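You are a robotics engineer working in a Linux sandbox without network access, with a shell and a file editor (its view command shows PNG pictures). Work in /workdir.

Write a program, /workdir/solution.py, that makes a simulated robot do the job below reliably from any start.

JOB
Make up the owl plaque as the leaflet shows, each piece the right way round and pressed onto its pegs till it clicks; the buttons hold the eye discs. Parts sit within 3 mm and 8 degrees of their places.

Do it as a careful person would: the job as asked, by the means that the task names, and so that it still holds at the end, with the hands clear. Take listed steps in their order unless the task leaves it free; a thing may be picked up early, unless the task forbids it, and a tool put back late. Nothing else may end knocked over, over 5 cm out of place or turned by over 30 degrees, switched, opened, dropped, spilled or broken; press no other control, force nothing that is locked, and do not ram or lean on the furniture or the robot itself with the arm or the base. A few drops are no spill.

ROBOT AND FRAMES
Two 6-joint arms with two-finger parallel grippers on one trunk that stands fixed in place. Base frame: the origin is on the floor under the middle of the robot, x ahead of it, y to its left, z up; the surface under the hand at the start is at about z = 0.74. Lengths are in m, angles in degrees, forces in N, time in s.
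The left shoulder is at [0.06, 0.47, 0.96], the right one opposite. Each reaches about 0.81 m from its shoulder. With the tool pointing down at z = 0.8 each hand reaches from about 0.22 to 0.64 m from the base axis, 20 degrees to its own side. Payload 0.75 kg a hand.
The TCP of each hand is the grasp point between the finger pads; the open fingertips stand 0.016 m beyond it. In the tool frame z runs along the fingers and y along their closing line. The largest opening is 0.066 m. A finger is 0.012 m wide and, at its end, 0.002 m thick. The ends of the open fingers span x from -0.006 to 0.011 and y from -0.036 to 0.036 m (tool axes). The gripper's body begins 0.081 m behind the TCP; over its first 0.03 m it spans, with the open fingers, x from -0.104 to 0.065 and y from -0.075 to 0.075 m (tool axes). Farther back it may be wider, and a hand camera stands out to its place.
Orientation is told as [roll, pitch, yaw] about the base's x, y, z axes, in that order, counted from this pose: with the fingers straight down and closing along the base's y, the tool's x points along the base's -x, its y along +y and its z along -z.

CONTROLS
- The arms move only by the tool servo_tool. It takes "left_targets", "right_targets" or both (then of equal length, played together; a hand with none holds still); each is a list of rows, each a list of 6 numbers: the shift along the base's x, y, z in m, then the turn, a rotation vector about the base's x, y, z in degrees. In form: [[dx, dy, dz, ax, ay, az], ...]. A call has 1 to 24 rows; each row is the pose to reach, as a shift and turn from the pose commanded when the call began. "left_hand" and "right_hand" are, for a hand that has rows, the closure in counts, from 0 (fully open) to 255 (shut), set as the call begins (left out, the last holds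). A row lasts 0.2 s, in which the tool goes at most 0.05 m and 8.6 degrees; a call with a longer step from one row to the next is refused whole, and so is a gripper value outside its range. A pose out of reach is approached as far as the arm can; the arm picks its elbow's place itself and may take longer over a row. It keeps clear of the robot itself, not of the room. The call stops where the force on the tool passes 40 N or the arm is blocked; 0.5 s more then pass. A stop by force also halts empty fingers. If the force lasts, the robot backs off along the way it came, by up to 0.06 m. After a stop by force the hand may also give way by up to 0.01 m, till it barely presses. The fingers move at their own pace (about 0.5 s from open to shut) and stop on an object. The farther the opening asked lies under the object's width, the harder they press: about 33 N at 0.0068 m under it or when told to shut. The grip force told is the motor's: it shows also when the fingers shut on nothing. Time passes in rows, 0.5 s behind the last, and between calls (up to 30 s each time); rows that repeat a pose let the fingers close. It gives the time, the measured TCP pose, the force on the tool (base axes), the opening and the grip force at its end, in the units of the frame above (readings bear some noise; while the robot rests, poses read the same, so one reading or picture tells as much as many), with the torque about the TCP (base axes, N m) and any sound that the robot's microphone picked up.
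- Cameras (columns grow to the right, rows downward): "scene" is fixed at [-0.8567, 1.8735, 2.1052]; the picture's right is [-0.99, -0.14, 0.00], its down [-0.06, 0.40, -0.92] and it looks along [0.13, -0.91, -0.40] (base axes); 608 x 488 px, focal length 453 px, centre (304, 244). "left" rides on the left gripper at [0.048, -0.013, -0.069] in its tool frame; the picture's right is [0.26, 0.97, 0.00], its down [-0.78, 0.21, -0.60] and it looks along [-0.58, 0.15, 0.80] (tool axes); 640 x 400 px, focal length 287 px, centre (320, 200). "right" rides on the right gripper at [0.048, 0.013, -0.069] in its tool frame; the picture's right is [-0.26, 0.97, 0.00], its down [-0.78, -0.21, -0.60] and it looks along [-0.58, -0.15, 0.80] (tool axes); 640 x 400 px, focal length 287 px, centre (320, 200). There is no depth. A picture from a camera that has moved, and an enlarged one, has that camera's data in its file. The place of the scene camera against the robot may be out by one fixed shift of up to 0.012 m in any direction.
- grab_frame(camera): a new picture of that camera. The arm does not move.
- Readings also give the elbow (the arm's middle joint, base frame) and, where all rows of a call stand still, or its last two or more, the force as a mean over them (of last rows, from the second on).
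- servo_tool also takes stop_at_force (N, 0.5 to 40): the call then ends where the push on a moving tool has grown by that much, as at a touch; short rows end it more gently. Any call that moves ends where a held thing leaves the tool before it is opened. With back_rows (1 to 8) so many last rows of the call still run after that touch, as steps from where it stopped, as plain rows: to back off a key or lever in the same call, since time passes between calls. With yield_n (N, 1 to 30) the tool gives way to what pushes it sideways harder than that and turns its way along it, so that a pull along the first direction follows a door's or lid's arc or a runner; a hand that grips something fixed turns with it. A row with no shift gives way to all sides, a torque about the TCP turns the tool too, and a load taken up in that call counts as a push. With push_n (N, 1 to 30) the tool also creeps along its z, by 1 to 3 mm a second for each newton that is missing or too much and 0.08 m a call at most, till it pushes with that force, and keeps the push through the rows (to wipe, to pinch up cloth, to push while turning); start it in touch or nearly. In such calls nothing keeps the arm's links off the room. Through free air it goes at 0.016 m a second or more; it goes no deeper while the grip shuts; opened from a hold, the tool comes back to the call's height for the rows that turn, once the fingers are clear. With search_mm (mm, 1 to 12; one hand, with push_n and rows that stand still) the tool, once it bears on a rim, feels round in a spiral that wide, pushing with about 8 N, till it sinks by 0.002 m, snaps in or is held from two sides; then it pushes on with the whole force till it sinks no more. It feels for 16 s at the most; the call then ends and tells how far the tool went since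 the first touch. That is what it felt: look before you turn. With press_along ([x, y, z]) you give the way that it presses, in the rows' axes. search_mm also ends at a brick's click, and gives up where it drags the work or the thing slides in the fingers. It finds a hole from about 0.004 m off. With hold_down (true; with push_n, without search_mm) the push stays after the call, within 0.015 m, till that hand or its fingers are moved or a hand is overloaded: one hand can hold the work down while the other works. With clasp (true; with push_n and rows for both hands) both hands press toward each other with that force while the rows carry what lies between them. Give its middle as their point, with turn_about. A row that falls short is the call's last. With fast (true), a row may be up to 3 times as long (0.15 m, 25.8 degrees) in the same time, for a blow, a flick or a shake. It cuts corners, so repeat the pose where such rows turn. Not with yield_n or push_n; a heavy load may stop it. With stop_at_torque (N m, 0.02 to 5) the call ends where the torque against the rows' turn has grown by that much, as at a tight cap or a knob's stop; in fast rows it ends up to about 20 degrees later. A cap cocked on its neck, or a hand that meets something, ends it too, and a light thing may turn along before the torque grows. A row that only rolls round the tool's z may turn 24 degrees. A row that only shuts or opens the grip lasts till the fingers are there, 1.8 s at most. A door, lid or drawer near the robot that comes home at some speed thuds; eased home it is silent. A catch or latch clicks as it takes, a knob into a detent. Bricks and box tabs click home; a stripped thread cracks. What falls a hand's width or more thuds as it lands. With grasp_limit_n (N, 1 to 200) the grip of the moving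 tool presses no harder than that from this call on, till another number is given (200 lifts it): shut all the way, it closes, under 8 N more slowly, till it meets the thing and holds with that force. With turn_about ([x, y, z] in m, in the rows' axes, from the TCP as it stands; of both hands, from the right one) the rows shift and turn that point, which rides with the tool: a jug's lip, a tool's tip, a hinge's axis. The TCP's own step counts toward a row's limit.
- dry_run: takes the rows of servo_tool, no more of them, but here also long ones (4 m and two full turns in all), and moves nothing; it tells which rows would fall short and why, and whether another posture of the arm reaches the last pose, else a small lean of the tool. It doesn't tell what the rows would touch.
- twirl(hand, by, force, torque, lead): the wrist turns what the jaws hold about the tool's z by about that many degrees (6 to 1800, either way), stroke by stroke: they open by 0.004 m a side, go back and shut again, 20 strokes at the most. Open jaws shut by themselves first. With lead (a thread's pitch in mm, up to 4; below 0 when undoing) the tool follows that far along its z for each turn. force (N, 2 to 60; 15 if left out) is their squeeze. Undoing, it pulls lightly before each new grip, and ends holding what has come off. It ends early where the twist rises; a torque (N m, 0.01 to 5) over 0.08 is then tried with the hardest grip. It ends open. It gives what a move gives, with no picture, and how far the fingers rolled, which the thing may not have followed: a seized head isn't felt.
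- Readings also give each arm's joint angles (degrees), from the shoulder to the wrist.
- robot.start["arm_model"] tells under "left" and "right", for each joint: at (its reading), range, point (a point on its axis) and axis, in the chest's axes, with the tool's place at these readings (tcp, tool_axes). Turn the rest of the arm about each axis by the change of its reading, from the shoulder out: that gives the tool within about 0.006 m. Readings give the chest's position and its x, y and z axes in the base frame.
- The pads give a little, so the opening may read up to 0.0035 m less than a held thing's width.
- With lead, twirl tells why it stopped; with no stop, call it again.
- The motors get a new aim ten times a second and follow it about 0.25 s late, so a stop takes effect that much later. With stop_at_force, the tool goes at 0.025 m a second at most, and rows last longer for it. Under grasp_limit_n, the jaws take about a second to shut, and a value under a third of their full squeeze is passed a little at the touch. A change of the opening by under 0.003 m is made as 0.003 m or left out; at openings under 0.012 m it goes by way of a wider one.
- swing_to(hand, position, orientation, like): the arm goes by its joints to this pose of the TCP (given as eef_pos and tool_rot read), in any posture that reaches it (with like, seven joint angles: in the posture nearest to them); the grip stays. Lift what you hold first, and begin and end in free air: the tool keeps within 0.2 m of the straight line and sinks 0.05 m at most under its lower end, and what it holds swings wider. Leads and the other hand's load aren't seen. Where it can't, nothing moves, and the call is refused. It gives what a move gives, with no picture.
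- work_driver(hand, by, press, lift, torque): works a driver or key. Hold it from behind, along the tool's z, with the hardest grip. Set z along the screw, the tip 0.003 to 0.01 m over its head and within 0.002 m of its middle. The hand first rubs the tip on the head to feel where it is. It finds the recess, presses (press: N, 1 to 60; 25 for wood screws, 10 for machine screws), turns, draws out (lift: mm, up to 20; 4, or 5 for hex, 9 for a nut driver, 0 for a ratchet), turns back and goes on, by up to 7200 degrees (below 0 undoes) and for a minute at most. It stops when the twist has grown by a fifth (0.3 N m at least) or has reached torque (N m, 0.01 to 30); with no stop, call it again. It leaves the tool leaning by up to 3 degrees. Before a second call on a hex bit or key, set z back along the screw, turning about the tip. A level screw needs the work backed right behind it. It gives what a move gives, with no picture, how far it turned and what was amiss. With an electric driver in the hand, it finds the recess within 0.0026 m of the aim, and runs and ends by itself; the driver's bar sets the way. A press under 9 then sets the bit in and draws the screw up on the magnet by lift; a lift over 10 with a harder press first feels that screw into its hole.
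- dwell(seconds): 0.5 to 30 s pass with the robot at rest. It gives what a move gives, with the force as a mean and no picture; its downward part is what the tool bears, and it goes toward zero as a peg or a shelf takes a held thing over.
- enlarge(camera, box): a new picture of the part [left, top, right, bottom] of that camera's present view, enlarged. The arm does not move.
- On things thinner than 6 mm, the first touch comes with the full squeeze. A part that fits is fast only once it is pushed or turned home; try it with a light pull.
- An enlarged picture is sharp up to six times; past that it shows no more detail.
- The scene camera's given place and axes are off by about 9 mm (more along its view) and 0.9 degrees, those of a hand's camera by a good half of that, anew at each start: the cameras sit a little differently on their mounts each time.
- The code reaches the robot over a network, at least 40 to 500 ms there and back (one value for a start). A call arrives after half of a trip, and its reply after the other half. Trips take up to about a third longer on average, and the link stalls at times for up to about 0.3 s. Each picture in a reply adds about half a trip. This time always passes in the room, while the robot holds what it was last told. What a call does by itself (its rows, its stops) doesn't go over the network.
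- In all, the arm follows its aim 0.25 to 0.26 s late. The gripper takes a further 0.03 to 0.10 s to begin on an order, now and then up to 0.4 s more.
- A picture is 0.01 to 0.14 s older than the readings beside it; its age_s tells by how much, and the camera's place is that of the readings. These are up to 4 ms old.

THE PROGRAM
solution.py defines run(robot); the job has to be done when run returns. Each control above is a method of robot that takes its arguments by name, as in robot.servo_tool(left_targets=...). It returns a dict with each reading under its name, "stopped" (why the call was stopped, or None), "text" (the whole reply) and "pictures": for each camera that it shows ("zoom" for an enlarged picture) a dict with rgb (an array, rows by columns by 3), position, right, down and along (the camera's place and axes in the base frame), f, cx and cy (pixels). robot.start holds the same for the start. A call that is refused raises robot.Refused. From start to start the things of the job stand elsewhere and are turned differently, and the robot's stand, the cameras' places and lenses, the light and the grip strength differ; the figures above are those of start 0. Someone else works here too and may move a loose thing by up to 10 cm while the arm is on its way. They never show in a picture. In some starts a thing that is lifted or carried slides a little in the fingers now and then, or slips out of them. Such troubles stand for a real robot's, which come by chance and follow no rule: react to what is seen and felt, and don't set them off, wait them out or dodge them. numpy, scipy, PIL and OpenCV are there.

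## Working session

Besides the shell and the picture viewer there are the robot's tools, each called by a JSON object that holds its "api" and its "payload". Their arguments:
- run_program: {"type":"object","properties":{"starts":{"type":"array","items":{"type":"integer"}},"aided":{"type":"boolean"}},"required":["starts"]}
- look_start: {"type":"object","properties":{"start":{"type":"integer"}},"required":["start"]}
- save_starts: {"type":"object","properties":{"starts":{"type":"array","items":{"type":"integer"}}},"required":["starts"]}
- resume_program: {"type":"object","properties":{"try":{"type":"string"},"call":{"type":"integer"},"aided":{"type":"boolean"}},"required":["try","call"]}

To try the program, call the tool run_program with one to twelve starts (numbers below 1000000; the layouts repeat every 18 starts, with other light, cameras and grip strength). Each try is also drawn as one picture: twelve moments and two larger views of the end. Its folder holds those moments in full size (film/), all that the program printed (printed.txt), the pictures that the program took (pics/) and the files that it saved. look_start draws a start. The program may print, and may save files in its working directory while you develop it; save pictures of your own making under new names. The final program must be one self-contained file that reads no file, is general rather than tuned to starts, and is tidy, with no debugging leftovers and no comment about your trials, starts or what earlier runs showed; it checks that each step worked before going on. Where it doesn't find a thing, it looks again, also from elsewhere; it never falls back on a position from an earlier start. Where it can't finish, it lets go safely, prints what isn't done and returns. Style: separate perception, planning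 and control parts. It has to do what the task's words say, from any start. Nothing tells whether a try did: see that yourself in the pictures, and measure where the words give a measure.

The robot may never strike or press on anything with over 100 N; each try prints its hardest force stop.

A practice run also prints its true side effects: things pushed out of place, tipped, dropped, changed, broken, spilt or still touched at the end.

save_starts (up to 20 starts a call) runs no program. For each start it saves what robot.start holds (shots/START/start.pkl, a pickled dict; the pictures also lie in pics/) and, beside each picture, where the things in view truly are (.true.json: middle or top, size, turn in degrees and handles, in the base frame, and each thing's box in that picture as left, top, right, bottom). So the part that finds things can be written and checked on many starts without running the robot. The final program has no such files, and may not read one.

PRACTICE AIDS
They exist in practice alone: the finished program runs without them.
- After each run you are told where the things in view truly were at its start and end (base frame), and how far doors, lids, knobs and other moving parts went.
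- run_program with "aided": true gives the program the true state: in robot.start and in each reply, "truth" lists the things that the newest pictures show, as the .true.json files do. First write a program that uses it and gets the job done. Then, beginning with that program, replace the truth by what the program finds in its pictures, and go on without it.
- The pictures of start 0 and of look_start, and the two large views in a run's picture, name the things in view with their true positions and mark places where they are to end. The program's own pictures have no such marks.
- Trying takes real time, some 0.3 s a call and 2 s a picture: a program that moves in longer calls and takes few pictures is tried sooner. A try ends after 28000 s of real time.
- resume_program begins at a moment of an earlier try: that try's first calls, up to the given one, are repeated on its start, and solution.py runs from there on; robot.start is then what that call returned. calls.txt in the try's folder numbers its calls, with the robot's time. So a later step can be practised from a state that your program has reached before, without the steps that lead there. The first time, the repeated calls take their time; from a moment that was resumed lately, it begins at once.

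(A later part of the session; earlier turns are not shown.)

```bash
cd /workdir; cat dev/src/30_model.py dev/src/35_scene.py
```

```text
# ======================================================================================
# Kinematics and calibration
# ======================================================================================

def camera_pose(picture):
    axes = np.array([picture["right"], picture["down"], picture["along"]]).T
    return frame(picture["position"], Rotation.from_matrix(axes).as_rotvec())


def tool_pose(reply, side):
    turn = Rotation.from_euler("xyz", reply[side + "_tool_rot"], degrees=True).as_rotvec()
    return frame(reply[side + "_eef_pos"], turn) @ TOOL_DOWN


class Kinematics:
    """An arm's six turning joints as the robot's own model gives them; works on stacks of poses too."""
    JOINTS = [0, 1, 3, 4, 5, 6]
    SHOULDER, ELBOW, PITCH, ROLL = 1, 2, 4, 5

    def __init__(self, start, side):
        model = start["arm_model"][side]
        chest = frame(start["chest position"], Rotation.from_matrix(np.array(start["chest axes"]).T).as_rotvec())
        self.home, self.limits = (np.array(model[key])[self.JOINTS] * DEG for key in ("at", "range"))
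        self.points = apply(chest, np.array(model["point"])[self.JOINTS])
        axes = np.array(model["axis"])[self.JOINTS] @ chest[:3, :3].T
        self.axes = axes / np.linalg.norm(axes, axis=1, keepdims=True)
        self.twists = np.zeros((6, 4, 4))
        self.twists[:, :3, :3] = np.cross(np.eye(3), self.axes[:, None])
        self.twists[:, :3, 3] = np.cross(self.points, self.axes)
        self.tool = chest @ frame(model["tcp"], Rotation.from_matrix(np.array(model["tool_axes"]).T).as_rotvec())
        self.mount = inverse(self.tool) @ camera_pose(start["pictures"][side])

    def _links(self, joints):
        angles = (joints - self.home)[..., None, None]
        turns = np.eye(4) + np.sin(angles) * self.twists + (1 - np.cos(angles)) * (self.twists @ self.twists)
        return list(itertools.accumulate(np.moveaxis(turns, -3, 0), np.matmul))

    def pose(self, joints):
        return self._links(joints)[-1] @ self.tool

    def jacobian(self, joints):
        links = np.stack(self._links(joints), axis=-3)
        tip = (links[..., -1:, :, :] @ self.tool)[..., :3, 3]
        axes, points = ((links[..., :3, :3] @ vectors[:, :, None])[..., 0] for vectors in (self.axes, self.points))
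        return np.swapaxes(np.concatenate([np.cross(axes, tip - points - links[..., :3, 3]), axes], axis=-1), -1, -2)

    def guess(self, goal):
        """Rough joint angles, elbow up, for a pose with the fingers pointing down."""
        reach = goal[..., :3, 3] - 0.2 * goal[..., :3, 2] - self.points[self.SHOULDER]
        bearing, sense = np.arctan2(reach[..., 1], reach[..., 0]), np.sign(self.axes[0, 2])
        elbow = 2 * np.arccos(np.minimum(np.linalg.norm(reach, axis=-1) / 0.606, 0.98))
        return np.stack([sense * bearing, 1.3 - elbow / 2, elbow, 0 * elbow, 1.8 - elbow / 2,
                         wrap(sense * (bearing - yaw_of(goal @ TOOL_DOWN)))], axis=-1)

    def solve(self, goal, joints):
        """Joint angles near the given ones that reach the pose; not numbers where none do."""
        scale = np.array([1, 1, 1, 0.2, 0.2, 0.2])
        for _ in range(10):
            error = gap_to(self.pose(joints), goal) * scale
            reached = np.linalg.norm(error, axis=-1, keepdims=True) < 1e-5
            if reached.all():
                break
            slopes = self.jacobian(joints) * scale[:, None]
            across = np.swapaxes(slopes, -1, -2)
            step = np.linalg.solve(across @ slopes + 1e-6 * np.eye(6), across @ error[..., None])[..., 0]
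            joints = joints + step * 0.4 / np.maximum(np.abs(step).max(axis=-1, keepdims=True), 0.4)
        return np.where(reached, joints, np.nan)

    def read(self, reply, side):
        """The joint angles of a reply, sharpened by its more finely given tool position."""
        joints = np.array(reply[side + "_joint angles"])[self.JOINTS] * DEG
        weights = np.array([14, 14, 14, 1, 1, 1])
        slopes = np.vstack([self.jacobian(joints) * weights[:, None], np.eye(6)])
        error = np.r_[gap_to(self.pose(joints), tool_pose(reply, side)) * weights, np.zeros(6)]
        return joints + np.linalg.lstsq(slopes, error, rcond=None)[0]


class Calibration:
    """A Kalman filter over both arms' errors and the poses of the board and of the piece to be picked.

    An arm has an offset at each joint, a small further error that holds only near the posture of its
    last picture, and a shift and turn of its camera on the mount.
    """
    SLOTS = {"left": np.arange(18), "right": np.arange(18, 36),
             "board": np.arange(36, 39), "piece": np.arange(39, 42)}
    OFFSETS, LOCAL, MOUNT = slice(0, 6), slice(6, 12), slice(12, 18)
    ARM_DOUBT = np.r_[np.array([1.5, 2, 2, 3, 3, 3]) * DEG, np.full(6, 0.08 * DEG),
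                      np.array([3.5, 3.5, 7]) * MM, np.full(3, 0.5 * DEG)]
    THING_DOUBT = np.array([0.05, 0.05, 0.3])

    def __init__(self, arms):
        self.arms = arms
        self.state = np.zeros(42)
        self.covariance = np.diag(np.r_[np.tile(self.ARM_DOUBT, 2), np.tile(self.THING_DOUBT, 2)] ** 2)
        self.last_posture = {side: arm.home for side, arm in arms.items()}
        self.origins = {"board": flat(0, 0, 0), "piece": flat(0, 0, 0)}

    def _nearness(self, side, joints):
        return np.exp(-np.linalg.norm(joints - self.last_posture[side], axis=-1, keepdims=True) / (25 * DEG))

    def joint_errors(self, side, joints, state=None):
        errors = (self.state if state is None else state)[self.SLOTS[side]]
        return errors[self.OFFSETS] + self._nearness(side, joints) * errors[self.LOCAL]

    def tool(self, side, joints, state=None):
        return self.arms[side].pose(joints + self.joint_errors(side, joints, state))

    def mount(self, side, state=None):
        return nudge(self.arms[side].mount, (self.state if state is None else state)[self.SLOTS[side]][self.MOUNT])

    def camera(self, side, joints, state=None):
        return self.tool(side, joints, state) @ self.mount(side, state)

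    def thing(self, name, state=None):
        return self.origins[name] @ flat(*(self.state if state is None else state)[self.SLOTS[name]], 0)

    def arrive(self, side, joints):
        """Note the posture of a new picture: the local errors fade with the way gone since the last."""
        local, nearness = self.SLOTS[side][self.LOCAL], self._nearness(side, joints)
        self.state[local] *= nearness
        self.covariance[local] *= nearness
        self.covariance[:, local] *= nearness
        self.covariance[local, local] += (1 - nearness ** 2) * self.ARM_DOUBT[self.LOCAL] ** 2
        self.last_posture[side] = joints

    def restart(self, name, pose):
        """Forget what was known of a thing; from now on it is sought in the plane of this pose."""
        slot = self.SLOTS[name]
        self.origins[name], self.state[slot] = pose, 0
        self.covariance[slot] = self.covariance[:, slot] = 0
        self.covariance[slot, slot] = self.THING_DOUBT ** 2

    def loosen(self, name):
        """The thing has been touched and may have shifted a little."""
        slot = self.SLOTS[name]
        self.covariance[slot, slot] += np.array([2 * MM, 2 * MM, 1.5 * DEG]) ** 2

    def _doubt(self, view, pose_from, indices):
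        """By how much a thing may seem displaced in a picture, in its own axes."""
        pose = pose_from(self.state)
        slopes = self._slopes(lambda state: step_between(
            pose, view.camera @ inverse(self.camera(view.side, view.joints, state)) @ pose_from(state)),
            self.state, indices)[1]
        return np.sqrt(np.diag(slopes @ self.covariance @ slopes.T))

    def lean(self, view, pose):
        """How far the height and the two tilts of a thing lying at this pose may seem to be out."""
        doubt = self._doubt(view, lambda state: pose, self.SLOTS[view.side])
        return 1.5 * doubt[2:5] + [0.3 * MM, 0.05 * DEG, 0.05 * DEG]

    def see_thing(self, view, name, found):
        """Take in the edges of the board or the piece; one that has been moved is started afresh."""
        indices = np.r_[self.SLOTS[view.side], self.SLOTS[name]]
        doubt = self._doubt(view, lambda state: self.thing(name, state), indices)[[0, 1, 5]]
        jump = step_between(self.thing(name), found.pose)[[0, 1, 5]]
        if np.any(np.abs(jump) > np.minimum(3 * doubt + [MM, MM, DEG], [0.05, 0.05, 0.2])):
            self.restart(name, self.thing(name) @ flat(*jump, 0))
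        self._update(lambda state: misses(view, found.edges, self.thing(name, state),
                                          self.camera(view.side, view.joints, state)), found.edges.weights, indices)

    def see_fingers(self, view, found):
        self._update(lambda state: misses(view, found.edges, view.tool, view.tool @ self.mount(view.side, state)),
                     found.edges.weights, self.SLOTS[view.side][self.MOUNT])

    @staticmethod
    def _slopes(function, state, indices):
        value = function(state)
        slopes = np.zeros((len(value), len(state)))
        for index in indices:
            slopes[:, index] = (function(state + 1e-6 * np.eye(len(state))[index]) - value) / 1e-6
        return value, slopes

    def _update(self, errors, weights, indices):
        known, state = np.linalg.inv(self.covariance), self.state
        for _ in range(3):
            value, slopes = self._slopes(errors, state, indices)
            total = known + slopes.T @ (weights[:, None] * slopes)
            state = state - np.linalg.solve(total, slopes.T @ (weights * value) + known @ (state - self.state))
        covariance = np.linalg.inv(total)
        # A large correction rests on a rough linearisation, so a little of it stays in doubt.
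        self.covariance = (covariance + covariance.T) / 2 + np.diag((0.03 * (state - self.state)) ** 2)
        self.state = state


# ======================================================================================
# The scene
# ======================================================================================

def hulls_of(things):
    return [apply(thing.pose, thing.shape.corners) for thing in things]


def footprint(shape):
    return at_height(resample(shape.outline, 6 * MM)[0], 0)


def room_among(points, things):
    """Each point's distance from the nearest of the things."""
    room = np.full(points.shape[:-1], 0.05)
    for thing in things:
        local = apply(inverse(thing.pose), points)
        near = np.linalg.norm(local[..., :2], axis=-1) < thing.shape.radius + 0.05
        room[near] = np.minimum(room[near], thing.shape.room(local[near]))
    return room


def levelled(pose):
    return flat(*pose[:2, 3], yaw_of(pose))


def is_propped(pose):
    """Whether a piece lies on something else than the mat."""
    return pose[2, 3] > TABLE_Z + 2 * MM or tilt_of(pose) > 4 * DEG


class Scene:
    """Where the leaflet, the board and the pieces are, and which places have been filled."""
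    MIDDLE, HALF_SIZE, CELL = (0.44, 0.0), (0.30, 0.56), 5 * MM
    GRID = grid_around(MIDDLE, HALF_SIZE, CELL)

    def __init__(self, calibration):
        self.calibration = calibration
        self.leaflet = None
        self.board_found = False
        self.loose, self.filled = [], []
        self.bare_mat = np.zeros(self.GRID.shape[:2], bool)
        # The piece in the fingers, in the tool's axes; its pose there since it was grasped or last slid; the pinch.
        self.held = self.grasp = self.pinch = None

    @property
    def board(self):
        return self.calibration.thing("board")

    def seated(self):
        return [Thing(place.shape, self.board @ place.pose) for place in self.filled]

    def others(self, piece):
        return [thing for thing in self.loose if thing is not piece]

    def obstacles(self, piece=None):
        pegs = [peg._replace(pose=self.board @ peg.pose) for peg in PEGS]
        return [Thing(BOARD, self.board)] + pegs + self.seated() + self.others(piece)

    def missing(self, shape):
        """How many pieces of a shape are neither on the plaque nor known to lie anywhere."""
        return sum(place.shape is shape for place in PLACES) - sum(
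            thing.shape is shape for thing in self.loose + self.filled)

    def on_bare_mat(self, points):
        cells = np.int32(np.round((points[..., :2] - self.GRID[0, 0]) / self.CELL))
        column, row = np.moveaxis(np.clip(cells, 0, np.array(self.bare_mat.shape[::-1]) - 1), -1, 0)
        return self.bare_mat[row, column]

    def _without_leaflet(self, view):
        if self.leaflet is None:
            return view.refresh()
        depth, width, height = LEAFLET_SIZE
        corners = [(x, y, z) for x, z in ((0, 0), (depth / 3, height / 3)) for y in (-width / 2, width / 2)]
        return view.without([apply(self.leaflet, corners)], margin=0)

    def see_board(self, view):
        """Look for the board, where it was or anywhere else, and calibrate on it."""
        clear = view.without(hulls_of([Thing(self.held.shape, view.tool @ self.held.pose)] if self.held else []))
        if self.board_found:
            lean = self.calibration.lean(clear, self.board)
            found = track(clear.without(hulls_of(self.seated())), BOARD, self.board, lean, 0.12)
        else:
            lean = self.calibration.lean(clear, flat(*self.MIDDLE, 0))
            found = next(iter(find_all(clear, BOARD, self.MIDDLE, self.HALF_SIZE, lean)), None)
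        if not convincing(found, LEAST_SEEN if self.board_found else 0.35):
            return False
        if not self.board_found:
            self.calibration.restart("board", levelled(found.pose))
        self.calibration.see_thing(clear, "board", found)
        self.board_found = True
        view.refresh()
        return True

    def see_piece(self, view, piece):
        """Bring a loose piece up to date from this view and return it; one that is gone is forgotten."""
        self.loose = self.others(piece)
        clear = view.without(hulls_of(self.loose), margin=0)
        lean = self.calibration.lean(clear, piece.pose)
        if is_propped(piece.pose):
            found = fit([clear], piece.shape.seen_from, piece.pose,
                        lying_spread(piece.shape, lean + [0.5 * MM, 2 * DEG, 2 * DEG]))
        else:
            found = track(clear.without(hulls_of(self.seated()), margin=0), piece.shape, piece.pose, lean, 0.12)
        if not convincing(found) or any(other.shape is piece.shape and distance(other.pose, found.pose) < 12 * MM
                                        for other in self.loose):
            return None
        self.calibration.see_thing(clear, "piece", found)
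        view.refresh()
        self.loose.append(piece._replace(pose=self.calibration.thing("piece")))
        return self.loose[-1]

    def take(self, piece, pose_in_tool, pinch):
        self.loose = self.others(piece)
        self.held, self.grasp, self.pinch = piece._replace(pose=pose_in_tool), pose_in_tool, pinch

    def see_held(self, view):
        """Bring the held piece's pose up to date; returns whether it was seen."""
        found, has_slid = find_held(view.refresh(), self.held.shape, self.grasp, self.pinch)
        if found.agreement < 0.45:
            return False
        self.held = self.held._replace(pose=found.pose)
        if has_slid:
            self.grasp = found.pose
        return True

    def see_seated(self, view, place):
        """Whether the view shows a piece at its place on the board."""
        seat = self.board @ place.pose
        clear = view.without(hulls_of(thing for thing in self.seated() if thing.shape is not DISC), margin=0)
        found = fit([clear], place.shape.seen_from, seat, lying_spread(place.shape, [2 * MM, 2 * DEG, 2 * DEG]))
        step = step_between(seat, found.pose)
        return convincing(found) and np.linalg.norm(step[:2]) < 3 * MM and step[2] < 4 * MM and abs(step[5]) < 7 * DEG

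    def take_stock(self, views):
        """Note the bare mat, and add the missing pieces that lie on it, each from the view that shows it best."""
        sightings = []
        for view in views:
            clear = self._without_leaflet(view.without(hulls_of(self.seated() + self.loose), margin=0))
            self.bare_mat |= clear.from_above(MAT, self.GRID, TABLE_Z) > 0
            lean = self.calibration.lean(clear, flat(*self.MIDDLE, 0))
            for shape in filter(self.missing, PIECES):
                for found in find_all(clear, shape, self.MIDDLE, self.HALF_SIZE, lean, self.missing(shape) + 2):
                    sightings.append((merit(found), Thing(shape, levelled(found.pose))))
        for _, thing in sorted(sightings, key=lambda sighting: -sighting[0]):
            room = room_among(apply(thing.pose, footprint(thing.shape)), self.obstacles())
            if self.missing(thing.shape) and room.min() > 2 * MM:
                self.loose.append(thing)

    def find_fallen(self, views, shape, centre):
        """Add a missing piece that lies on or against other things near `centre`."""
        known = [thing for thing in self.loose + self.seated() if thing.shape is shape]
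        for found in find_propped([self._without_leaflet(view) for view in views], shape, centre, 0.12):
            if self.missing(shape) and all(distance(found.pose, thing.pose) > 8 * MM for thing in known):
                self.loose.append(Thing(shape, found.pose if is_propped(found.pose) else levelled(found.pose)))
                return
```

```bash
cd /workdir; cat dev/src/40_planning.py dev/src/50_control.py
```

```text
# ======================================================================================
# Planning
# ======================================================================================

class Trouble(Exception):
    """A step did not work out."""


SIDES = ("left", "right")
TIP_CLEARANCE = 2.5 * MM
CARRY_HEIGHT = 48 * MM
# How far below a piece's place the arm is aimed while it presses.
PRESS_DEPTH = 12 * MM
# How much wider than a piece the fingers open to take it, and to let it go.
PICK_MARGIN, RELEASE_MARGIN = 14 * MM, 7 * MM
# How much narrower than a piece the fingers are set to hold it firmly, and to let it swing.
FIRM_SQUEEZE, LIGHT_SQUEEZE = 8 * MM, 1.5 * MM
TILTS = np.array([0, 8, -8, 16, -16, 24, -24, 32]) * DEG
# A piece is turned over by taking it with the first lean and standing it on the mat with the second.
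TURNING_TILT, LAYING_TILT = TILTS[-1], -45 * DEG
ROCKS = np.array([0, 2.5, -2.5, 5, -5]) * MM


# The tool's pose, and the points that its fingertips sweep, in the axes of a piece.
Stance = namedtuple("Stance", "pose fingers")


class Grip:
    """One hand's pinch on a piece, leaning about its closing line by `tilt`.

    To reach farther the hand may also come in leaning sideways: as the pads shut they then rock the
    piece onto one edge, lifting the other by `rock`.
    """

    def __init__(self, side, pinch, tilt, rock):
        self.side, self.pinch, self.tilt, self.rock = side, pinch, tilt, rock
        self.cost = (tilt / ((20 if tilt > 0 else 16) * DEG)) ** 2 + abs(rock) / (2.5 * MM)
        self.axes = flat(pinch.x, pinch.y, pinch.yaw, 0)
        edge = self.axes @ frame((0, -np.sign(rock) * pinch.width / 2, 0))
        self.rocked = edge @ frame(turn=(rock / pinch.width, 0, 0)) @ inverse(edge)
        height = TIP_CLEARANCE + FINGERTIP_WIDTH / 2 * abs(np.sin(tilt)) + (FINGERTIP - PADS)[2] * np.cos(tilt)
        self.leaving = Stance(self._pointing(height, PADS), self._fingers(RELEASE_MARGIN))
        self.taking = Stance(self.rocked @ self.leaving.pose, apply(self.rocked, self._fingers(PICK_MARGIN)))

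    def _pointing(self, height, point):
        return raised(self.axes, height) @ frame(turn=(0, self.tilt, 0)) @ TOOL_DOWN @ frame(-point)

    def _fingers(self, margin):
        half = self.pinch.width / 2
        section = [(half, 0), (half + margin / 2 + 1.5 * MM, 0), (half + margin / 2 + 5 * MM, 5 * MM)]
        return apply(self.axes, [(x, sign * y, TIP_CLEARANCE + z) for x in (-8 * MM, 0, 8 * MM)
                                 for y, z in section for sign in (1, -1)])

    def pressing(self, shape):
        """The tool's pose at which the shut fingertips' lowest corner touches the top of the piece."""
        return self._pointing(shape.height, FINGERTIP - [np.sign(self.tilt) * FINGERTIP_WIDTH / 2, 0, 0])


GRIPS = {shape: [Grip(*way) for way in itertools.product(SIDES, ways, TILTS, ROCKS[:1] if shape.round else ROCKS)]
         for shape, ways in PINCHES.items()}

# A piece is taken at `source` (its pose, or an equal one) to `goal`: on the board if for a place, else on the mat.
# Without a goal it is taken to be turned over.
Transfer = namedtuple("Transfer", "cost grip piece source goal place")


def viewpoint(target, yaw, tilt, way):
    """The tool's pose from which its fingers point at the target from this far away."""
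    return frame(target, (0, 0, yaw)) @ frame(turn=(0, tilt, 0)) @ TOOL_DOWN @ frame((0, 0, -way))


def equal_poses(thing):
    """The poses, turned about its middle, in which a piece looks the same."""
    turns = np.arange(0, 360, 20 if thing.shape.round else 180 if thing.shape is PERCH else 360)
    return np.array([turned(thing.pose, turn * DEG) for turn in turns])


def off_platform(points):
    return np.maximum(points[..., 0] - PLATFORM_FRONT, points[..., 2] - PLATFORM_TOP)


def penalty(value, good, bad):
    """0 on the good side of `good`, rising to 1 at `bad`, and endless beyond."""
    share = (value - good) / (bad - good)
    return np.where(share <= 1, np.maximum(share, 0) ** 2, np.inf)


class Planner:
    """Chooses hands, grips and paths that the arms reach and that keep clear of the leaflet and the robot."""
    RELAY_COST, SLIDE_COST, TROUBLE_COST = 2.0, 0.7, 0.5
    SPOTS = grid_around((0.39, 0), (0.16, 0.34), 0.03).reshape(-1, 2)
    # How far ahead and up a path may leave the direct way, in the order of preference.
    DETOURS = np.array([(0, 0), (20, 0), (-40, 13), (45, 0), (70, 0), (-80, 27), (-120, 40), (0, 45), (45, 45),
                        (-160, 53), (0, 90)]) * MM

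    def __init__(self, calibration, scene):
        self.calibration, self.scene = calibration, scene
        self.leaflet_margin = 30 * MM
        self.troubles = []

    # ---- postures ----

    def _joints(self, side, tools, near=None):
        arm = self.calibration.arms[side]
        joints = arm.solve(tools, arm.guess(tools) if near is None else near)
        joints = joints - self.calibration.joint_errors(side, joints - self.calibration.joint_errors(side, joints))
        if near is None:
            joints[..., arm.ROLL] = wrap(joints[..., arm.ROLL])
        return joints

    def joints_for(self, side, tools, near=None):
        """The joint readings at which the tool truly stands at a pose."""
        joints = self._joints(side, tools, near)
        if np.isnan(joints).any():
            raise Trouble(f"a pose is out of the {side} arm's reach")
        return joints

    def _lowest_parts(self):
        """The fingertips and what they hold, in the tool's axes."""
        return np.vstack([FINGERTIP] + hulls_of([self.scene.held] if self.scene.held else []))

    def leaflet_room(self, tools):
        if self.scene.leaflet is None:
            return np.ones(tools.shape[:-2])
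        points = np.vstack([GRIPPER_BODY, self._lowest_parts()] + finger_hulls(FULL_OPENING))
        x, y, z = np.moveaxis(apply_each(inverse(self.scene.leaflet) @ tools, points), -1, 0)
        depth, width, height = LEAFLET_SIZE
        off_face = (z * depth - x * height) / np.hypot(depth, height)
        return np.max([off_face, np.abs(y) - width / 2, z - height], axis=0).min(axis=-1) - self.leaflet_margin

    def _body_room(self, side, joints, opening):
        """How far the gripper stays from the robot's platform and pedestal, as the robot reckons it."""
        arm = self.calibration.arms[side]
        points = apply_each(arm.pose(joints), np.vstack([GRIPPER_BODY] + finger_hulls(opening)))
        off_axis = np.linalg.norm(points[..., :2] - arm.points[0, :2], axis=-1)
        off_pedestal = np.maximum(off_axis - PEDESTAL_RADIUS, points[..., 2] - PEDESTAL_TOP)
        return np.minimum(off_platform(points), off_pedestal).min(axis=-1)

    def strain(self, side, tools, opening=FULL_OPENING):
        """How awkward poses are for an arm: 0 if easy, endless if out of reach or too near to something."""
        arm, joints = self.calibration.arms[side], self._joints(side, tools)
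        spare = np.minimum(joints - arm.limits[:, 0], arm.limits[:, 1] - joints).min(axis=-1)
        return (4 * penalty(self.leaflet_room(tools), 25 * MM, -10 * MM)
                + 4 * penalty(self._body_room(side, joints, opening), 15 * MM, 0)
                + 1.5 * penalty(spare, 20 * DEG, 5 * DEG)
                + 3 * penalty(joints[..., arm.ELBOW], 60 * DEG, 20 * DEG)
                + penalty(joints[..., arm.PITCH], 100 * DEG, 114 * DEG)
                + 0.15 * penalty(np.abs(joints[..., arm.ROLL]), 0, np.pi))

    def views_of(self, side, target):
        """Near views of a point, turned and leaning differently."""
        views = []
        for yaws, tilts, way in (((-40, -20, 0), (0, 15), 0.16), ((100, 80, 60), (10, 20, 0), 0.10),
                                 ((-120, -100, -80), (10, 20, 0), 0.12), ((-20, 0, -50), (-12, 0, 20), 0.08)):
            options = np.array([viewpoint(target, yaw * DEG * (1 if side == "left" else -1), tilt * DEG, way)
                                for tilt in tilts for yaw in yaws])
            views.extend(options[self.strain(side, options) < 1.5][:1])
        return views

    # ---- transfers ----

    def _grip_costs(self, grips, poses, obstacles, taking):
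        """The cost of taking or leaving a piece with each grip in each of the poses."""
        stances = [grip.taking if taking else grip.leaving for grip in grips]
        tools = poses @ np.array([stance.pose for stance in stances])[:, None]
        fingers = apply_each(poses, np.array([stance.fingers for stance in stances])[:, None])
        room = np.minimum(room_among(fingers, obstacles), 2 * (fingers[..., 2] - TABLE_Z))
        costs = 3 * penalty(room.min(axis=-1), 5 * MM, -4 * MM)
        opening = grips[0].pinch.width + PICK_MARGIN
        for side in SIDES:
            usable = np.isfinite(costs) & np.array([grip.side == side for grip in grips])[:, None]
            for height, weight in (0 if taking else -PRESS_DEPTH, 1), (CARRY_HEIGHT, 0.2):
                costs[usable] += weight * self.strain(side, raised(tools[usable], height), opening)
        return costs

    def _own_costs(self, grips):
        """What the grips cost anywhere; one that has given trouble is less welcome."""
        return np.array([grip.cost + self.TROUBLE_COST * self.troubles.count(grip) for grip in grips])

    def _grip_options(self, thing, obstacles, taking):
        """For each grip, its cost at a piece and the equal pose in which it is least."""
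        poses = equal_poses(thing)
        costs = self._grip_costs(GRIPS[thing.shape], poses, obstacles, taking)
        return costs.min(axis=1), poses[costs.argmin(axis=1)]

    def free_spots(self, shape, obstacles):
        """Poses on the bare mat with room for a piece, by spot and by turn, and which of them are free."""
        poses = np.array([[flat(x, y, yaw * DEG) for yaw in range(0, 360, 30)] for x, y in self.SPOTS])
        points = apply_each(poses, footprint(shape))
        free = (room_among(points, obstacles).min(axis=-1) > 18 * MM) & self.scene.on_bare_mat(points).all(axis=-1)
        if self.scene.leaflet is not None:
            free &= apply(inverse(self.scene.leaflet), points)[..., 0].max(axis=-1) < -30 * MM
        return poses, free

    def _relay(self, piece, picking, sources, placing):
        """The best way to lay a piece where it can be taken up again for its place."""
        grips, obstacles = GRIPS[piece.shape], self.scene.obstacles(piece)
        poses, free = self.free_spots(piece.shape, obstacles)
        legs = []
        for costs, taking in (picking, False), (placing, True):
            totals = costs + self._own_costs(grips)
            few = np.argsort(totals)[:4]
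            table = np.full((len(few),) + free.shape, np.inf)
            table[:, free] = self._grip_costs([grips[i] for i in few], poses[free], obstacles, taking)
            table += totals[few, None, None]
            legs.append((few, table))
        (few, there), (_, onward) = legs
        onward = onward.min(axis=(0, 2))[:, None] if piece.shape.round else onward.min(axis=0)
        totals = there + onward + self.RELAY_COST
        index, spot, turn = np.unravel_index(totals.argmin(), totals.shape)
        return Transfer(totals.min(), grips[few[index]], piece, sources[few[index]], poses[spot, turn], None)

    def _route(self, piece, place):
        """The next move that brings a piece to its place, with the cost of the whole way."""
        grips, obstacles = GRIPS[piece.shape], self.scene.obstacles(piece)
        picking, sources = self._grip_options(piece, obstacles, taking=True)
        if piece.upturned:
            placing = np.array([0 if grip.tilt == TURNING_TILT and grip.rock == 0 else np.inf for grip in grips])
            goals, place = [None] * len(grips), None
        else:
            placing, goals = self._grip_options(piece._replace(pose=self.scene.board @ place.pose), obstacles, False)
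            goals = inverse(self.scene.board) @ goals
        totals = picking + placing + self._own_costs(grips)
        best = totals.argmin()
        routes = [Transfer(totals[best], grips[best], piece, sources[best], goals[best], place)]
        if totals[best] > self.RELAY_COST:
            routes.append(self._relay(piece, picking, sources, placing))
        return min(routes, key=lambda route: route.cost)

    def next_transfer(self, places):
        """Pair the loose pieces with these places, all for the same shape, and return the easiest move."""
        pieces = [piece for piece in self.scene.loose if piece.shape is places[0].shape]
        routes = [[self._route(piece, place) for place in places] for piece in pieces]
        pairing = min(([row[column] for row, column in zip(routes, order)]
                       for order in itertools.permutations(range(len(places)))),
                      key=lambda moves: sum(min(move.cost, 100) for move in moves))
        move = min(pairing, key=lambda option: option.cost)
        if move.cost == np.inf:
            raise Trouble(f"neither arm can take the {places[0].shape.name} to its place")
        return move

    def board_shift(self, place, drawn):
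        """How far to slide the board from the robot, or back, for this place; it has been `drawn` so far."""
        grips, shifts = GRIPS[place.shape], np.arange(-drawn, 0.1 - drawn, 0.01)
        poses = equal_poses(Thing(place.shape, self.scene.board @ place.pose))
        costs = np.array([np.min(self._grip_costs(grips, frame((shift, 0, 0)) @ poses, [], taking=False)
                                 + self._own_costs(grips)[:, None]) for shift in shifts])
        costs += 5 * (drawn + shifts) + self.SLIDE_COST * (1.0 * (np.abs(shifts) > 5 * MM) + (drawn + shifts > 0.035))
        return shifts[costs.argmin()]

    def slide(self, shift):
        """The hand that best slides the board by its middle peg, and its pose on the board."""
        grips, peg = GRIPS[PEG], Thing(PEG, self.scene.board @ MIDDLE_PEG)
        poses = equal_poses(peg)
        costs = self._own_costs(grips)[:, None] + sum(
            self._grip_costs(grips, frame((way, 0, 0)) @ poses, [], taking=True) for way in (0, shift))
        if costs.min() == np.inf:
            raise Trouble("neither arm can slide the board")
        index, turn = np.unravel_index(costs.argmin(), costs.shape)
        return grips[index].side, inverse(self.scene.board) @ poses[turn] @ grips[index].taking.pose

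    def spot_for_held(self, side, tool):
        """The nearest easy pose on the mat for the piece in a hand."""
        return self._easiest_spot(side, tool, inverse(self.scene.held.pose)[None])

    def _easiest_spot(self, side, tool, way):
        """The free pose for the held piece at which the tool passes most easily through the poses of `way`."""
        shape, obstacles = self.scene.held.shape, self.scene.obstacles()
        poses, free = self.free_spots(shape, obstacles)
        tools = poses[free] @ way[:, None]
        room = room_among(apply_each(tools, GRIPPER_BODY), obstacles).min(axis=-1)
        costs = (self.strain(side, tools) + penalty(room, 30 * MM, 10 * MM)).max(axis=0)
        costs += np.linalg.norm(gap_to(tools[0], tool) * [5, 5, 5, 0.3, 0.3, 0.3], axis=-1)
        if not np.isfinite(costs).any():
            raise Trouble(f"there is no room to lay the {shape.name} down")
        return poses[free][costs.argmin()]

    def turning_way(self, side, tool):
        """The tool's poses that swing the held piece over its lower end, and the pose in which it then lies."""
        shape, pinch = self.scene.held.shape, self.scene.pinch
        length = -apply(inverse(flat(pinch.x, pinch.y, pinch.yaw)), shape.corners)[:, 0].min()
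        pads = flat(pinch.x, -pinch.y, np.pi - pinch.yaw, 0)
        arc = [((length + 20 * MM) * (0.9 - np.sin(angle)), 0, max(length * np.cos(angle), 10 * MM))
               for angle in np.linspace(0, 65 * DEG, 12)]
        way = np.array([pads @ frame(point, (0, LAYING_TILT, 0)) @ TOOL_DOWN @ frame(-PADS) for point in arc])
        spot = self._easiest_spot(side, tool, way[[0, -1]])
        return spot @ way, spot

    # ---- paths ----

    def line(self, side, start, tool):
        """Joint rows that take the tool straight to a near pose."""
        origin = self.calibration.tool(side, start)
        step = step_between(origin, tool)
        count = int(np.linalg.norm(step[:3]) / (15 * MM)) + 1
        return self.joints_for(side, np.array([nudge(origin, step * (k + 1) / count) for k in range(count)]),
                               np.tile(start, (count, 1)))

    def path(self, side, start, goal, opening):
        """Joint rows from one posture to another, by a detour if the leaflet or the robot's body asks for one."""
        best = np.inf, None
        for detour in self.DETOURS:
            stops = [self._aside(side, end, *detour) for end in (start, goal)] if detour.any() else []
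            rows = np.vstack([self._leg(side, *ends) for ends in itertools.pairwise([start, *stops, goal])])
            shortfall = self._shortfall(side, np.vstack([start, rows]), opening)
            if shortfall < 2 * MM:
                return rows
            if shortfall < best[0]:
                best = shortfall, rows
        return best[1]

    def _shortfall(self, side, rows, opening):
        """How much nearer than at its ends a path brings the hand or its load to the leaflet or the robot."""
        tools = self.calibration.tool(side, rows)
        rooms = np.array([self.leaflet_room(tools), self._body_room(side, rows, opening),
                          off_platform(apply_each(tools, self._lowest_parts())).min(axis=-1)])
        return np.max(rooms[:, [0, -1]].min(axis=1, initial=15 * MM) - rooms.min(axis=1))

    def _aside(self, side, joints, ahead, up):
        arm = self.calibration.arms[side]
        pose = arm.pose(joints)
        moved = arm.solve(frame((max(ahead, min(0.27 - pose[0, 3], 0)), 0, up)) @ pose, joints)
        return np.where(np.isnan(moved), joints, moved)

    def _leg(self, side, start, goal):
        """Rows that turn the joints evenly while the height of the hand's lowest point changes evenly too."""
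        arm = self.calibration.arms[side]
        poses = arm.pose(np.linspace(start, goal, 9))
        steps = gap_to(poses[:-1], poses[1:])
        count = int(8 * max(np.linalg.norm(steps[:, :3], axis=1).max() / 0.033,
                            np.linalg.norm(steps[:, 3:], axis=1).max() / (7.5 * DEG))) + 1
        rows = np.linspace(start, goal, count + 1)
        heights = apply_each(self.calibration.tool(side, rows), self._lowest_parts())[..., 2].min(axis=1)
        poses = arm.pose(rows)
        poses[:, 2, 3] += np.linspace(heights[0], heights[-1], count + 1) - heights
        level = arm.solve(poses, rows)
        return np.where(np.isnan(level), rows, level)[1:]


# ======================================================================================
# Control
# ======================================================================================

class Hand:
    """One arm and its gripper.

    A joint comes to rest short of its aim, by its slack against the way it went plus a droop that
    changes with the posture. The hand learns the droop as it moves and aims past its goal by both.
    """
    SLACK = np.array([0.12, 0.75, 0.28, 0.15, 0.14, 0.12]) * DEG
    # A joint is turned back only for an error larger than this.
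    LEAST_REVERSAL = np.array([0.04, 0.12, 0.04, 0.06, 0.06, 0.08]) * DEG
    STIFFNESS = np.array([3, 4.7, 6.5, 1.5, 3, 1]) / DEG

    def __init__(self, robot, side, calibration):
        self.robot, self.side, self.calibration = robot, side, calibration
        self.arm = calibration.arms[side]
        self.clicks = 0
        self._note(robot.start)
        self.aim, self.droop, self.sense = self.joints, np.zeros(6), np.ones(6)
        self.mat = np.float32([140, 152, 130])

    @property
    def tool(self):
        return self.calibration.tool(self.side, self.joints)

    def give(self, force):
        """How far the tool yields to this upward force."""
        return force * np.sum(self.arm.jacobian(self.joints)[2] ** 2 / self.STIFFNESS)

    def _note(self, reply):
        self.joints = self.arm.read(reply, self.side)
        self.opening = reply[self.side + "_gripper_width"]
        self._listen(reply)

    def _listen(self, reply):
        self.clicks += any(sound in str(reply.get("heard")) for sound in ("snap", "click"))

    def look(self, reply=None):
        """A new view, with the fingers masked out."""
        reply = reply or self.robot.grab_frame(camera=self.side)
        self._listen(reply)
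        picture = reply["pictures"][self.side]
        self.joints = self.arm.solve(camera_pose(picture) @ inverse(self.arm.mount), self.joints)
        self.calibration.arrive(self.side, self.joints)
        view = View(picture, self.side, self.joints, self.calibration, self.mat)
        self.mat = view.mat
        return view.without([apply(view.tool, hull) for hull in finger_hulls(self.opening)], margin=3)

    def _rows(self, aims):
        """The aims, with as many others in between as the longest allowed row asks for."""
        rows = []
        for first, last in itertools.pairwise([self.aim] + list(aims)):
            gap = gap_to(self.arm.pose(first), self.arm.pose(last))
            count = int(max(np.linalg.norm(gap[:3]) / 0.045, np.linalg.norm(gap[3:]) / (8 * DEG))) + 1
            rows.extend(np.linspace(first, last, count + 1)[1:])
        return rows

    def _send(self, aims, **options):
        rows = self._rows(aims)
        for first in range(0, len(rows), 18):
            chunk = np.array(rows[first:first + 18])
            targets = gap_to(self.arm.pose(self.aim), self.arm.pose(chunk)) / [1, 1, 1, DEG, DEG, DEG]
            reply = self.robot.servo_tool(**{self.side + "_targets": targets.tolist()}, **options)
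            self._note(reply)
            if reply["stopped"] or "out of reach" in reply["text"]:
                self.aim = self.joints
                raise Trouble(f"the {self.side} arm was stopped: {reply['stopped'] or 'out of reach'}")
            self.aim = chunk[-1]

    def _learn(self, turning_points):
        lag, way = self.aim - self.joints, (self.joints - turning_points) * self.sense
        gain = np.interp(way, [0.1 * DEG, 0.3 * DEG, 10 * DEG], [0, 0.35, 0.9])
        self.droop = self.droop + gain * (lag - self.sense * self.SLACK - self.droop)
        play = self.SLACK + 0.25 * DEG
        self.droop = np.clip(self.droop, lag - play, lag + play)

    def follow(self, rows, in_touch=False):
        """Go through these postures, taking up each joint's slack where it turns back."""
        turning_points, farthest, aims = self.joints, self.joints, []
        for row in rows:
            turns = (row - farthest) * self.sense < -self.LEAST_REVERSAL
            self.sense, turning_points = np.where(turns, -self.sense, self.sense), np.where(turns, farthest, turning_points)
            farthest = np.where((row - farthest) * self.sense > 0, row, farthest)
            aims.append(row + self.droop + self.sense * self.SLACK)
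        self._send(aims + aims[-1:] * (len(aims) > 2))
        if not in_touch:
            self._learn(turning_points)

    def bear_down(self, posture, force):
        """Push straight down with about this force on what the tool touches in this posture."""
        true_posture = posture + self.calibration.joint_errors(self.side, posture)
        aim = posture + self.droop - force * self.arm.jacobian(true_posture)[2] / self.STIFFNESS
        aim[self.arm.SHOULDER] += self.SLACK[self.arm.SHOULDER]
        self._send([aim] * 2)

    def swing(self, joints):
        """Go to a posture through free air; this also makes the robot's own aim known again."""
        pose, before = self.arm.pose(joints), self.joints
        angles = Rotation.from_matrix((pose @ TOOL_DOWN)[:3, :3]).as_euler("xyz", degrees=True)
        self._note(self.robot.swing_to(hand=self.side, position=pose[:3, 3].tolist(), orientation=angles.tolist(),
                                       like=np.insert(joints / DEG, 2, 0).tolist()))
        self.aim, self.sense = joints, np.where(joints < before, -1, 1)
        self._learn(before)

    def grip(self, opening):
        counts = int(round(255 * np.clip(1 - opening / FULL_OPENING, 0, 1)))
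        self._send([self.aim] * 4, **{self.side + "_hand": counts})
```

```bash
cd /workdir; cat dev/probe.py; echo ------; cat dev/x5.py; echo -----; cat dev/x10.py; echo ----; cat dev/x6.py; echo; cat dev/brief.sh; cat dev/show.py; cat dev/harvest.py
```

```text
# ---------------- development instrumentation ----------------
import pickle as _pk, time as _time, traceback as _tb
np.set_printoptions(precision=2, suppress=True, linewidth=190)
_LOG = []; _NOTES = []
_UNIT = np.array([MM, MM, MM, DEG, DEG, DEG])
class _Robot:
    def __init__(s, robot): s._r = robot; s.start = robot.start; s.Refused = robot.Refused; s.n = 0; s.truth = {}
    def __getattr__(s, name):
        def call(**k):
            o = getattr(s._r, name)(**k); s.n += 1
            _LOG.append((name, k, {a: b for a, b in o.items() if a != 'pictures'}, {c: {a: b for a, b in p.items() if a != 'rgb'} for c, p in o.get('pictures', {}).items()}))
            known = ('clock', 'left_', 'right_', 'chest', 'left joints allow', 'right joints allow')
            extra = [l for l in o['text'].split('\n') if l.strip() and not l.startswith(known)]
            if name != 'grab_frame' and (o.get('stopped') or extra): print(f'  [{s.n}] {name} stopped={o.get("stopped")} {extra}', quiet=True)
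            return o
        return call
_F = open('log.txt', 'w'); _print = print
def print(*a, quiet=False):
    _print(*a, file=_F, flush=True)
    if not quiet: _print(*a)
def _say(*a): print(f'[{_R.n}]', *a, quiet=True)
def _wrap(cls, name, after):
    old = getattr(cls, name)
    def new(*a, **k):
        r = old(*a, **k); after(r, *a, **k); return r
    setattr(cls, name, new)
def _fmt(T): return f'({T[0,3]:.4f} {T[1,3]:.4f} {T[2,3]:.4f} yaw {yaw_of(T)/DEG:.1f} tilt {tilt_of(T)/DEG:.1f})'
_last = {}
def _keep(r, cal, view, name, found): _last['fit'] = found; _NOTES.append((_R.n, name, view.camera.copy(), found))
_wrap(Calibration, 'see_thing', _keep)
_wrap(Scene, 'see_board', lambda r, s, v: _say('board', r, _fmt(s.board), f'seen {_last["fit"].seen:.2f} agr {_last["fit"].agreement:.2f}' if r else '', 'tipz %.1f' % ((apply(v.tool, FINGERTIP)[2] - TABLE_Z) / MM)))
_wrap(Scene, 'see_piece', lambda r, s, v, p: _say('piece', p.shape.name, r and _fmt(r.pose), f'seen {_last["fit"].seen:.2f} agr {_last["fit"].agreement:.2f}' if r else '', 'tipz %.1f' % ((apply(v.tool, FINGERTIP)[2] - TABLE_Z) / MM)))
_wrap(Scene, 'see_held', lambda r, s, v: _say('held', r, step_between(_last['grasp'], s.held.pose) / _UNIT, 'slid' if s.grasp is s.held.pose else ''))
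_wrap(Scene, 'take', lambda r, s, p, g, pinch: _last.update(grasp=g))
_wrap(Scene, 'see_seated', lambda r, s, v, p: _say('seated', p.shape.name, r))
_wrap(Scene, 'take_stock', lambda r, s, v: _say('stock', [(t.shape.name, _fmt(t.pose)) for t in s.loose], 'leaflet', None if s.leaflet is None else _fmt(s.leaflet)))
_wrap(Scene, 'find_fallen', lambda r, s, *a: _say('fallen', [(t.shape.name, _fmt(t.pose)) for t in s.loose]))
_wrap(Planner, 'next_transfer', lambda m, p, places: _say('=== MOVE', m.piece.shape.name, m.grip.side, 'tilt %.0f' % (m.grip.tilt / DEG), 'rock %.1f' % (tilt_of(m.grip.rocked) / DEG), 'cost %.2f' % m.cost, 'TURN' if m.goal is None else 'RELAY ' + _fmt(m.goal) if m.place is None else '', 'clock', _LOG[-1][2].get('clock')))
_wrap(Job, 'steer', lambda r, j, tool, *a, **k: _V and _say('steer left', gap_to(j.hand.tool, tool) / _UNIT, 'droop', j.hand.droop / DEG))
_wrap(Job, 'go', lambda r, j, tool, *a, **k: _V and _say('go left', gap_to(j.hand.tool, tool) / _UNIT, 'droop', j.hand.droop / DEG))
_wrap(Job, 'sink', lambda r, j, tool, start, *a, **k: _say('sink to %.1f' % (r / MM), 'off', gap_to(j.hand.tool, tool) / _UNIT, 'F', np.array(_LOG[-1][2][j.hand.side + '_contact_force'])))
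_wrap(Hand, 'bear_down', lambda r, h, p, f: _say('bear', f, 'moved', gap_to(h.calibration.tool(h.side, p), h.tool) / _UNIT, 'F', np.array(_LOG[-1][2][h.side + '_contact_force'])))
_wrap(Hand, 'grip', lambda r, h, o: _say('grip', round(o, 4), '->', h.opening, _LOG[-1][2][h.side + '_gripper_force']))
def _after_thread(r, j, move):
    _say('THREADED', move.place.shape.name, 'bias', gap_to(move.goal, inverse(j.scene.board) @ j.hand.tool @ j.scene.held.pose) / _UNIT)
_wrap(Job, 'slide_board', lambda r, j, s: _say('SLID BOARD', s, j.board_drawn))
_wrap(Job, 'thread', _after_thread)
_V = False
def _main(robot, body):
    global _R
    _R = _Robot(robot); _pk.dump(robot.start, open('start.pkl', 'wb'))
    try: body(_R)
    except Exception: print(_tb.format_exc())
    _pk.dump((_LOG, [(n, a, c, tuple(f._replace(edges=tuple(f.edges)))) for n, a, c, f in _NOTES]), open('log.pkl', 'wb'))
class _Hybrid:
    """Replays the first n calls of a logged run, then goes live."""
    def __init__(s, robot, run, n):
        import glob
        from PIL import Image
        s.live, s.N, s.k, s.Refused = robot, n, 0, robot.Refused
        d = glob.glob(f'/workdir/runs/0{run}' + ('' if 'start' in str(run) else '_*'))[0]; s.log = _pk.load(open(d + '/log.pkl', 'rb'))[0]; s.start = _pk.load(open(d + '/start.pkl', 'rb'))
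        s.files = iter(sorted(f for f in glob.glob(d + '/pics/*.png') if not f.split('/')[-1].startswith('000_'))); s.Image = Image
    def __getattr__(s, name):
        def call(**k):
            if s.k >= s.N: return getattr(s.live, name)(**k)
            n, a, r, pics = s.log[s.k]; assert n == name, (s.k, n, name); s.k += 1
            return dict(r, pictures={c: dict(p, rgb=np.array(s.Image.open(next(s.files)).convert('RGB'))) for c, p in pics.items()})
        return call
def _truth(*names):
    o = next(l[2] for l in _LOG[::-1] if l[2].get('truth'))
    return [(t['name'][4:], t['centre'], t['yaw'], t['foot_top_z']) for t in o['truth'] if any(n in t['name'] for n in names)]
------
def run(robot): _main(robot, lambda r: Job(r).run())
-----


def _flip_all(r):
    j = Job(r); j.survey()
    for shape in (WING, BUTTON, BEAK, PERCH, BELLY, DISC):
        if j.scene.missing(shape): j.seek(shape)
        place = next(p for p in PLACES if p.shape is shape)
        piece = next(t for t in j.scene.loose if t.shape is shape)
        j.scene.loose = j.scene.others(piece) + [piece._replace(upturned=True)]
        for k in range(4):
            try:
                piece = [t for t in j.scene.loose if t.shape is shape and t.upturned]
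                if not piece: break
                m = j.planner._route(piece[0], place); _say('MOVE', shape.name, m.grip.side, m.grip.tilt / DEG, m.cost, m.goal is None)
                j.carry_out(m)
                if m.goal is None and not j.scene.loose[-1].upturned:
                    _say('TURNED', shape.name, _fmt(j.scene.loose[-1].pose)); j.look_at(j.hand.side, j.scene.loose[-1].pose[:3, 3])
                    print(shape.name, r.n, [t for t in _LOG[-1][2].get('truth', []) if shape.name in t['name']])
            except Trouble as t:
                print('trouble', t); j.recover()
def run(robot): _main(robot, _flip_all)
----
class _Stop(Exception): pass
def _body(robot):
    job = Job(robot); old = Job.sink
    def sink(j, tool, start):
        r = old(j, tool, start)
        if robot.n >= 60: raise _Stop(tool)
        return r
    Job.sink = sink
    try: job.run()
    except _Stop as s: tool = s.args[0]
    Job.sink = old; h = job.hand; side = h.side
    def report(tag):
        job.calibration.loosen('board'); job.sight()
        print(tag, 'piece in board', gap_to(turned(STEPS[0][0].pose, np.pi * round(yaw_of(inverse(STEPS[0][0].pose) @ inverse(job.scene.board) @ h.tool @ job.scene.held.pose) / np.pi)), inverse(job.scene.board) @ h.tool @ job.scene.held.pose) / _UNIT, _fmt(job.scene.board))
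    report('before')
    for k in range(4):
        r = robot.servo_tool(**{side + '_targets': [[0] * 6] * 2}, push_n=8, search_mm=3, press_along=[0, 0, -1])
        h._note(r); print(r['clock'], r[side + '_contact_force']); h.aim = h.joints
        report('after search')
        h.swing(job.planner.joints_for(side, raised(h.tool, 0.02), h.joints)); report('lifted')
        goal = turned(STEPS[0][0].pose, np.pi * round(yaw_of(inverse(STEPS[0][0].pose) @ inverse(job.scene.board) @ h.tool @ job.scene.held.pose) / np.pi))
        aim = [(2, 0), (0, 2), (-1.5, -1.5), (0, 0)][k]
        t = job.scene.board @ frame((aim[0] * MM, aim[1] * MM, 0)) @ goal @ inverse(job.scene.held.pose)
        job.steer(raised(t, 10 * MM), 1.5 * MM); job.sink(raised(t, 5 * MM), 5 * MM); report('landed')
def run(robot): _main(_Hybrid(robot, '22_start2', 60), _body)

#!/bin/bash
for d in $(for r in "$@"; do ls -d /workdir/runs/0$r*; done); do echo "##### $d"; grep -E "MOVE|Trying|Giving|Not done|made up|THREADED|None  tipz|seated.*False|fallen|SLID|full push|Error|While|snap|slid|board False.*tipz [0-5]?[0-9]\.|sink to ([6-9]|[1-9][0-9])\." $d/log.txt | awk '/sink to/{printf "x"; next} /heard/{printf "(snap)"; next} {print substr($0,1,170)}'; done
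exec(open('/workdir/dev/rp.py').read())
run=sys.argv[1]; d,log,notes=load(run); ims=[]
want=[int(a) for a in sys.argv[2:] if a.isdigit()]
for n in want:
    p=next(iter(log[n-1][2]['pictures'].values())); im=rgbof(p)['rgb'].copy()
    if 'raw' not in sys.argv:
      for m,name,cam,f in notes:
        if m==n:
            pose,edges=f[0],Edges(*f[1]); loc=apply(inverse(cam)@pose,edges.points); px=np.array([p['cx'],p['cy']])+p['f']*loc[:,:2]/loc[:,2:]
            w=edges.weights/max(edges.weights.max(),1e-9)
            for q,a in zip(px,w): cv2.circle(im,tuple(int(v) for v in (q-.5)*16),14,(0,255,255) if a>.5 else (255,0,0),-1,cv2.LINE_AA,4)
    if 'top' in sys.argv: im=im[:260]
    cv2.putText(im,str(n),(5,20),0,.7,(255,255,0),2); ims.append(im)
sheet(ims,2 if len(ims)>1 else 1)
# replays a logged run with the code it ran with and freezes the views given to see_held / see_seated / see_piece
import sys, glob, pickle, os, copy, numpy as np
from PIL import Image
RUN=sys.argv[1]; d=f"/workdir/runs/{RUN}"
src=open(d+'/solution.py').read().split('# ---------------- development instrumentation')[0]
exec(compile(src,'sol','exec'))
log=pickle.load(open(d+'/log.pkl','rb'))[0]
files=iter(sorted(f for f in glob.glob(d+'/pics/*.png') if not os.path.basename(f).startswith('000_')))
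class R:
    Refused=RuntimeError; start=pickle.load(open(d+'/start.pkl','rb')); n=0; file=None
    def __getattr__(s,name):
        def call(**k):
            n,a,r,pics=log[s.n]; assert n==name,(s.n,n,name); s.n+=1
            out={}
            for c,p in pics.items():
                s.file=next(files); out[c]=dict(p,rgb=np.array(Image.open(s.file).convert('RGB')))
            return dict(r,pictures=out)
        return call
r=R(); items=[]
def freeze(v):
    v.refresh(); return dict(file=r.file,n=r.n,run=RUN,side=v.side,tool=v.tool.copy(),camera=v.camera.copy(),focal=v.focal,centre=v.centre,mat=v.mat,hidden=np.packbits(v.hidden))
old=Scene.see_held
def see_held(s,v):
    it=dict(freeze(v),kind='held',shape=s.held.shape.name,grasp=s.grasp.copy(),first=s._first.copy(),take=s._take,board=s.board.copy(),filled=[PLACES.index(p) for p in s.filled])
    ok=old(s,v); it.update(ok=ok,after=s.held.pose.copy(),slid=s.grasp is s.held.pose and not np.allclose(s.grasp,it['grasp'])); items.append(it); return ok
Scene.see_held=see_held
oldt=Scene.take
def take(s,p,g): s._first=g; s._take=r.n; oldt(s,p,g)
Scene.take=take
olds=Scene.see_seated
def see_seated(s,v,place):
    it=dict(freeze(v),kind='seated',shape=place.shape.name,place=PLACES.index(place),board=s.board.copy(),filled=[PLACES.index(p) for p in s.filled])
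    ok=olds(s,v,place); it.update(ok=ok); items.append(it); return ok
Scene.see_seated=see_seated
try: Job(r).run()
except Exception as e: print('ended',repr(e))
os.makedirs('/workdir/dev/data',exist_ok=True); pickle.dump(items,open(f'/workdir/dev/data/{RUN}.pkl','wb')); print(RUN,len(items),r.n,len(log))
```

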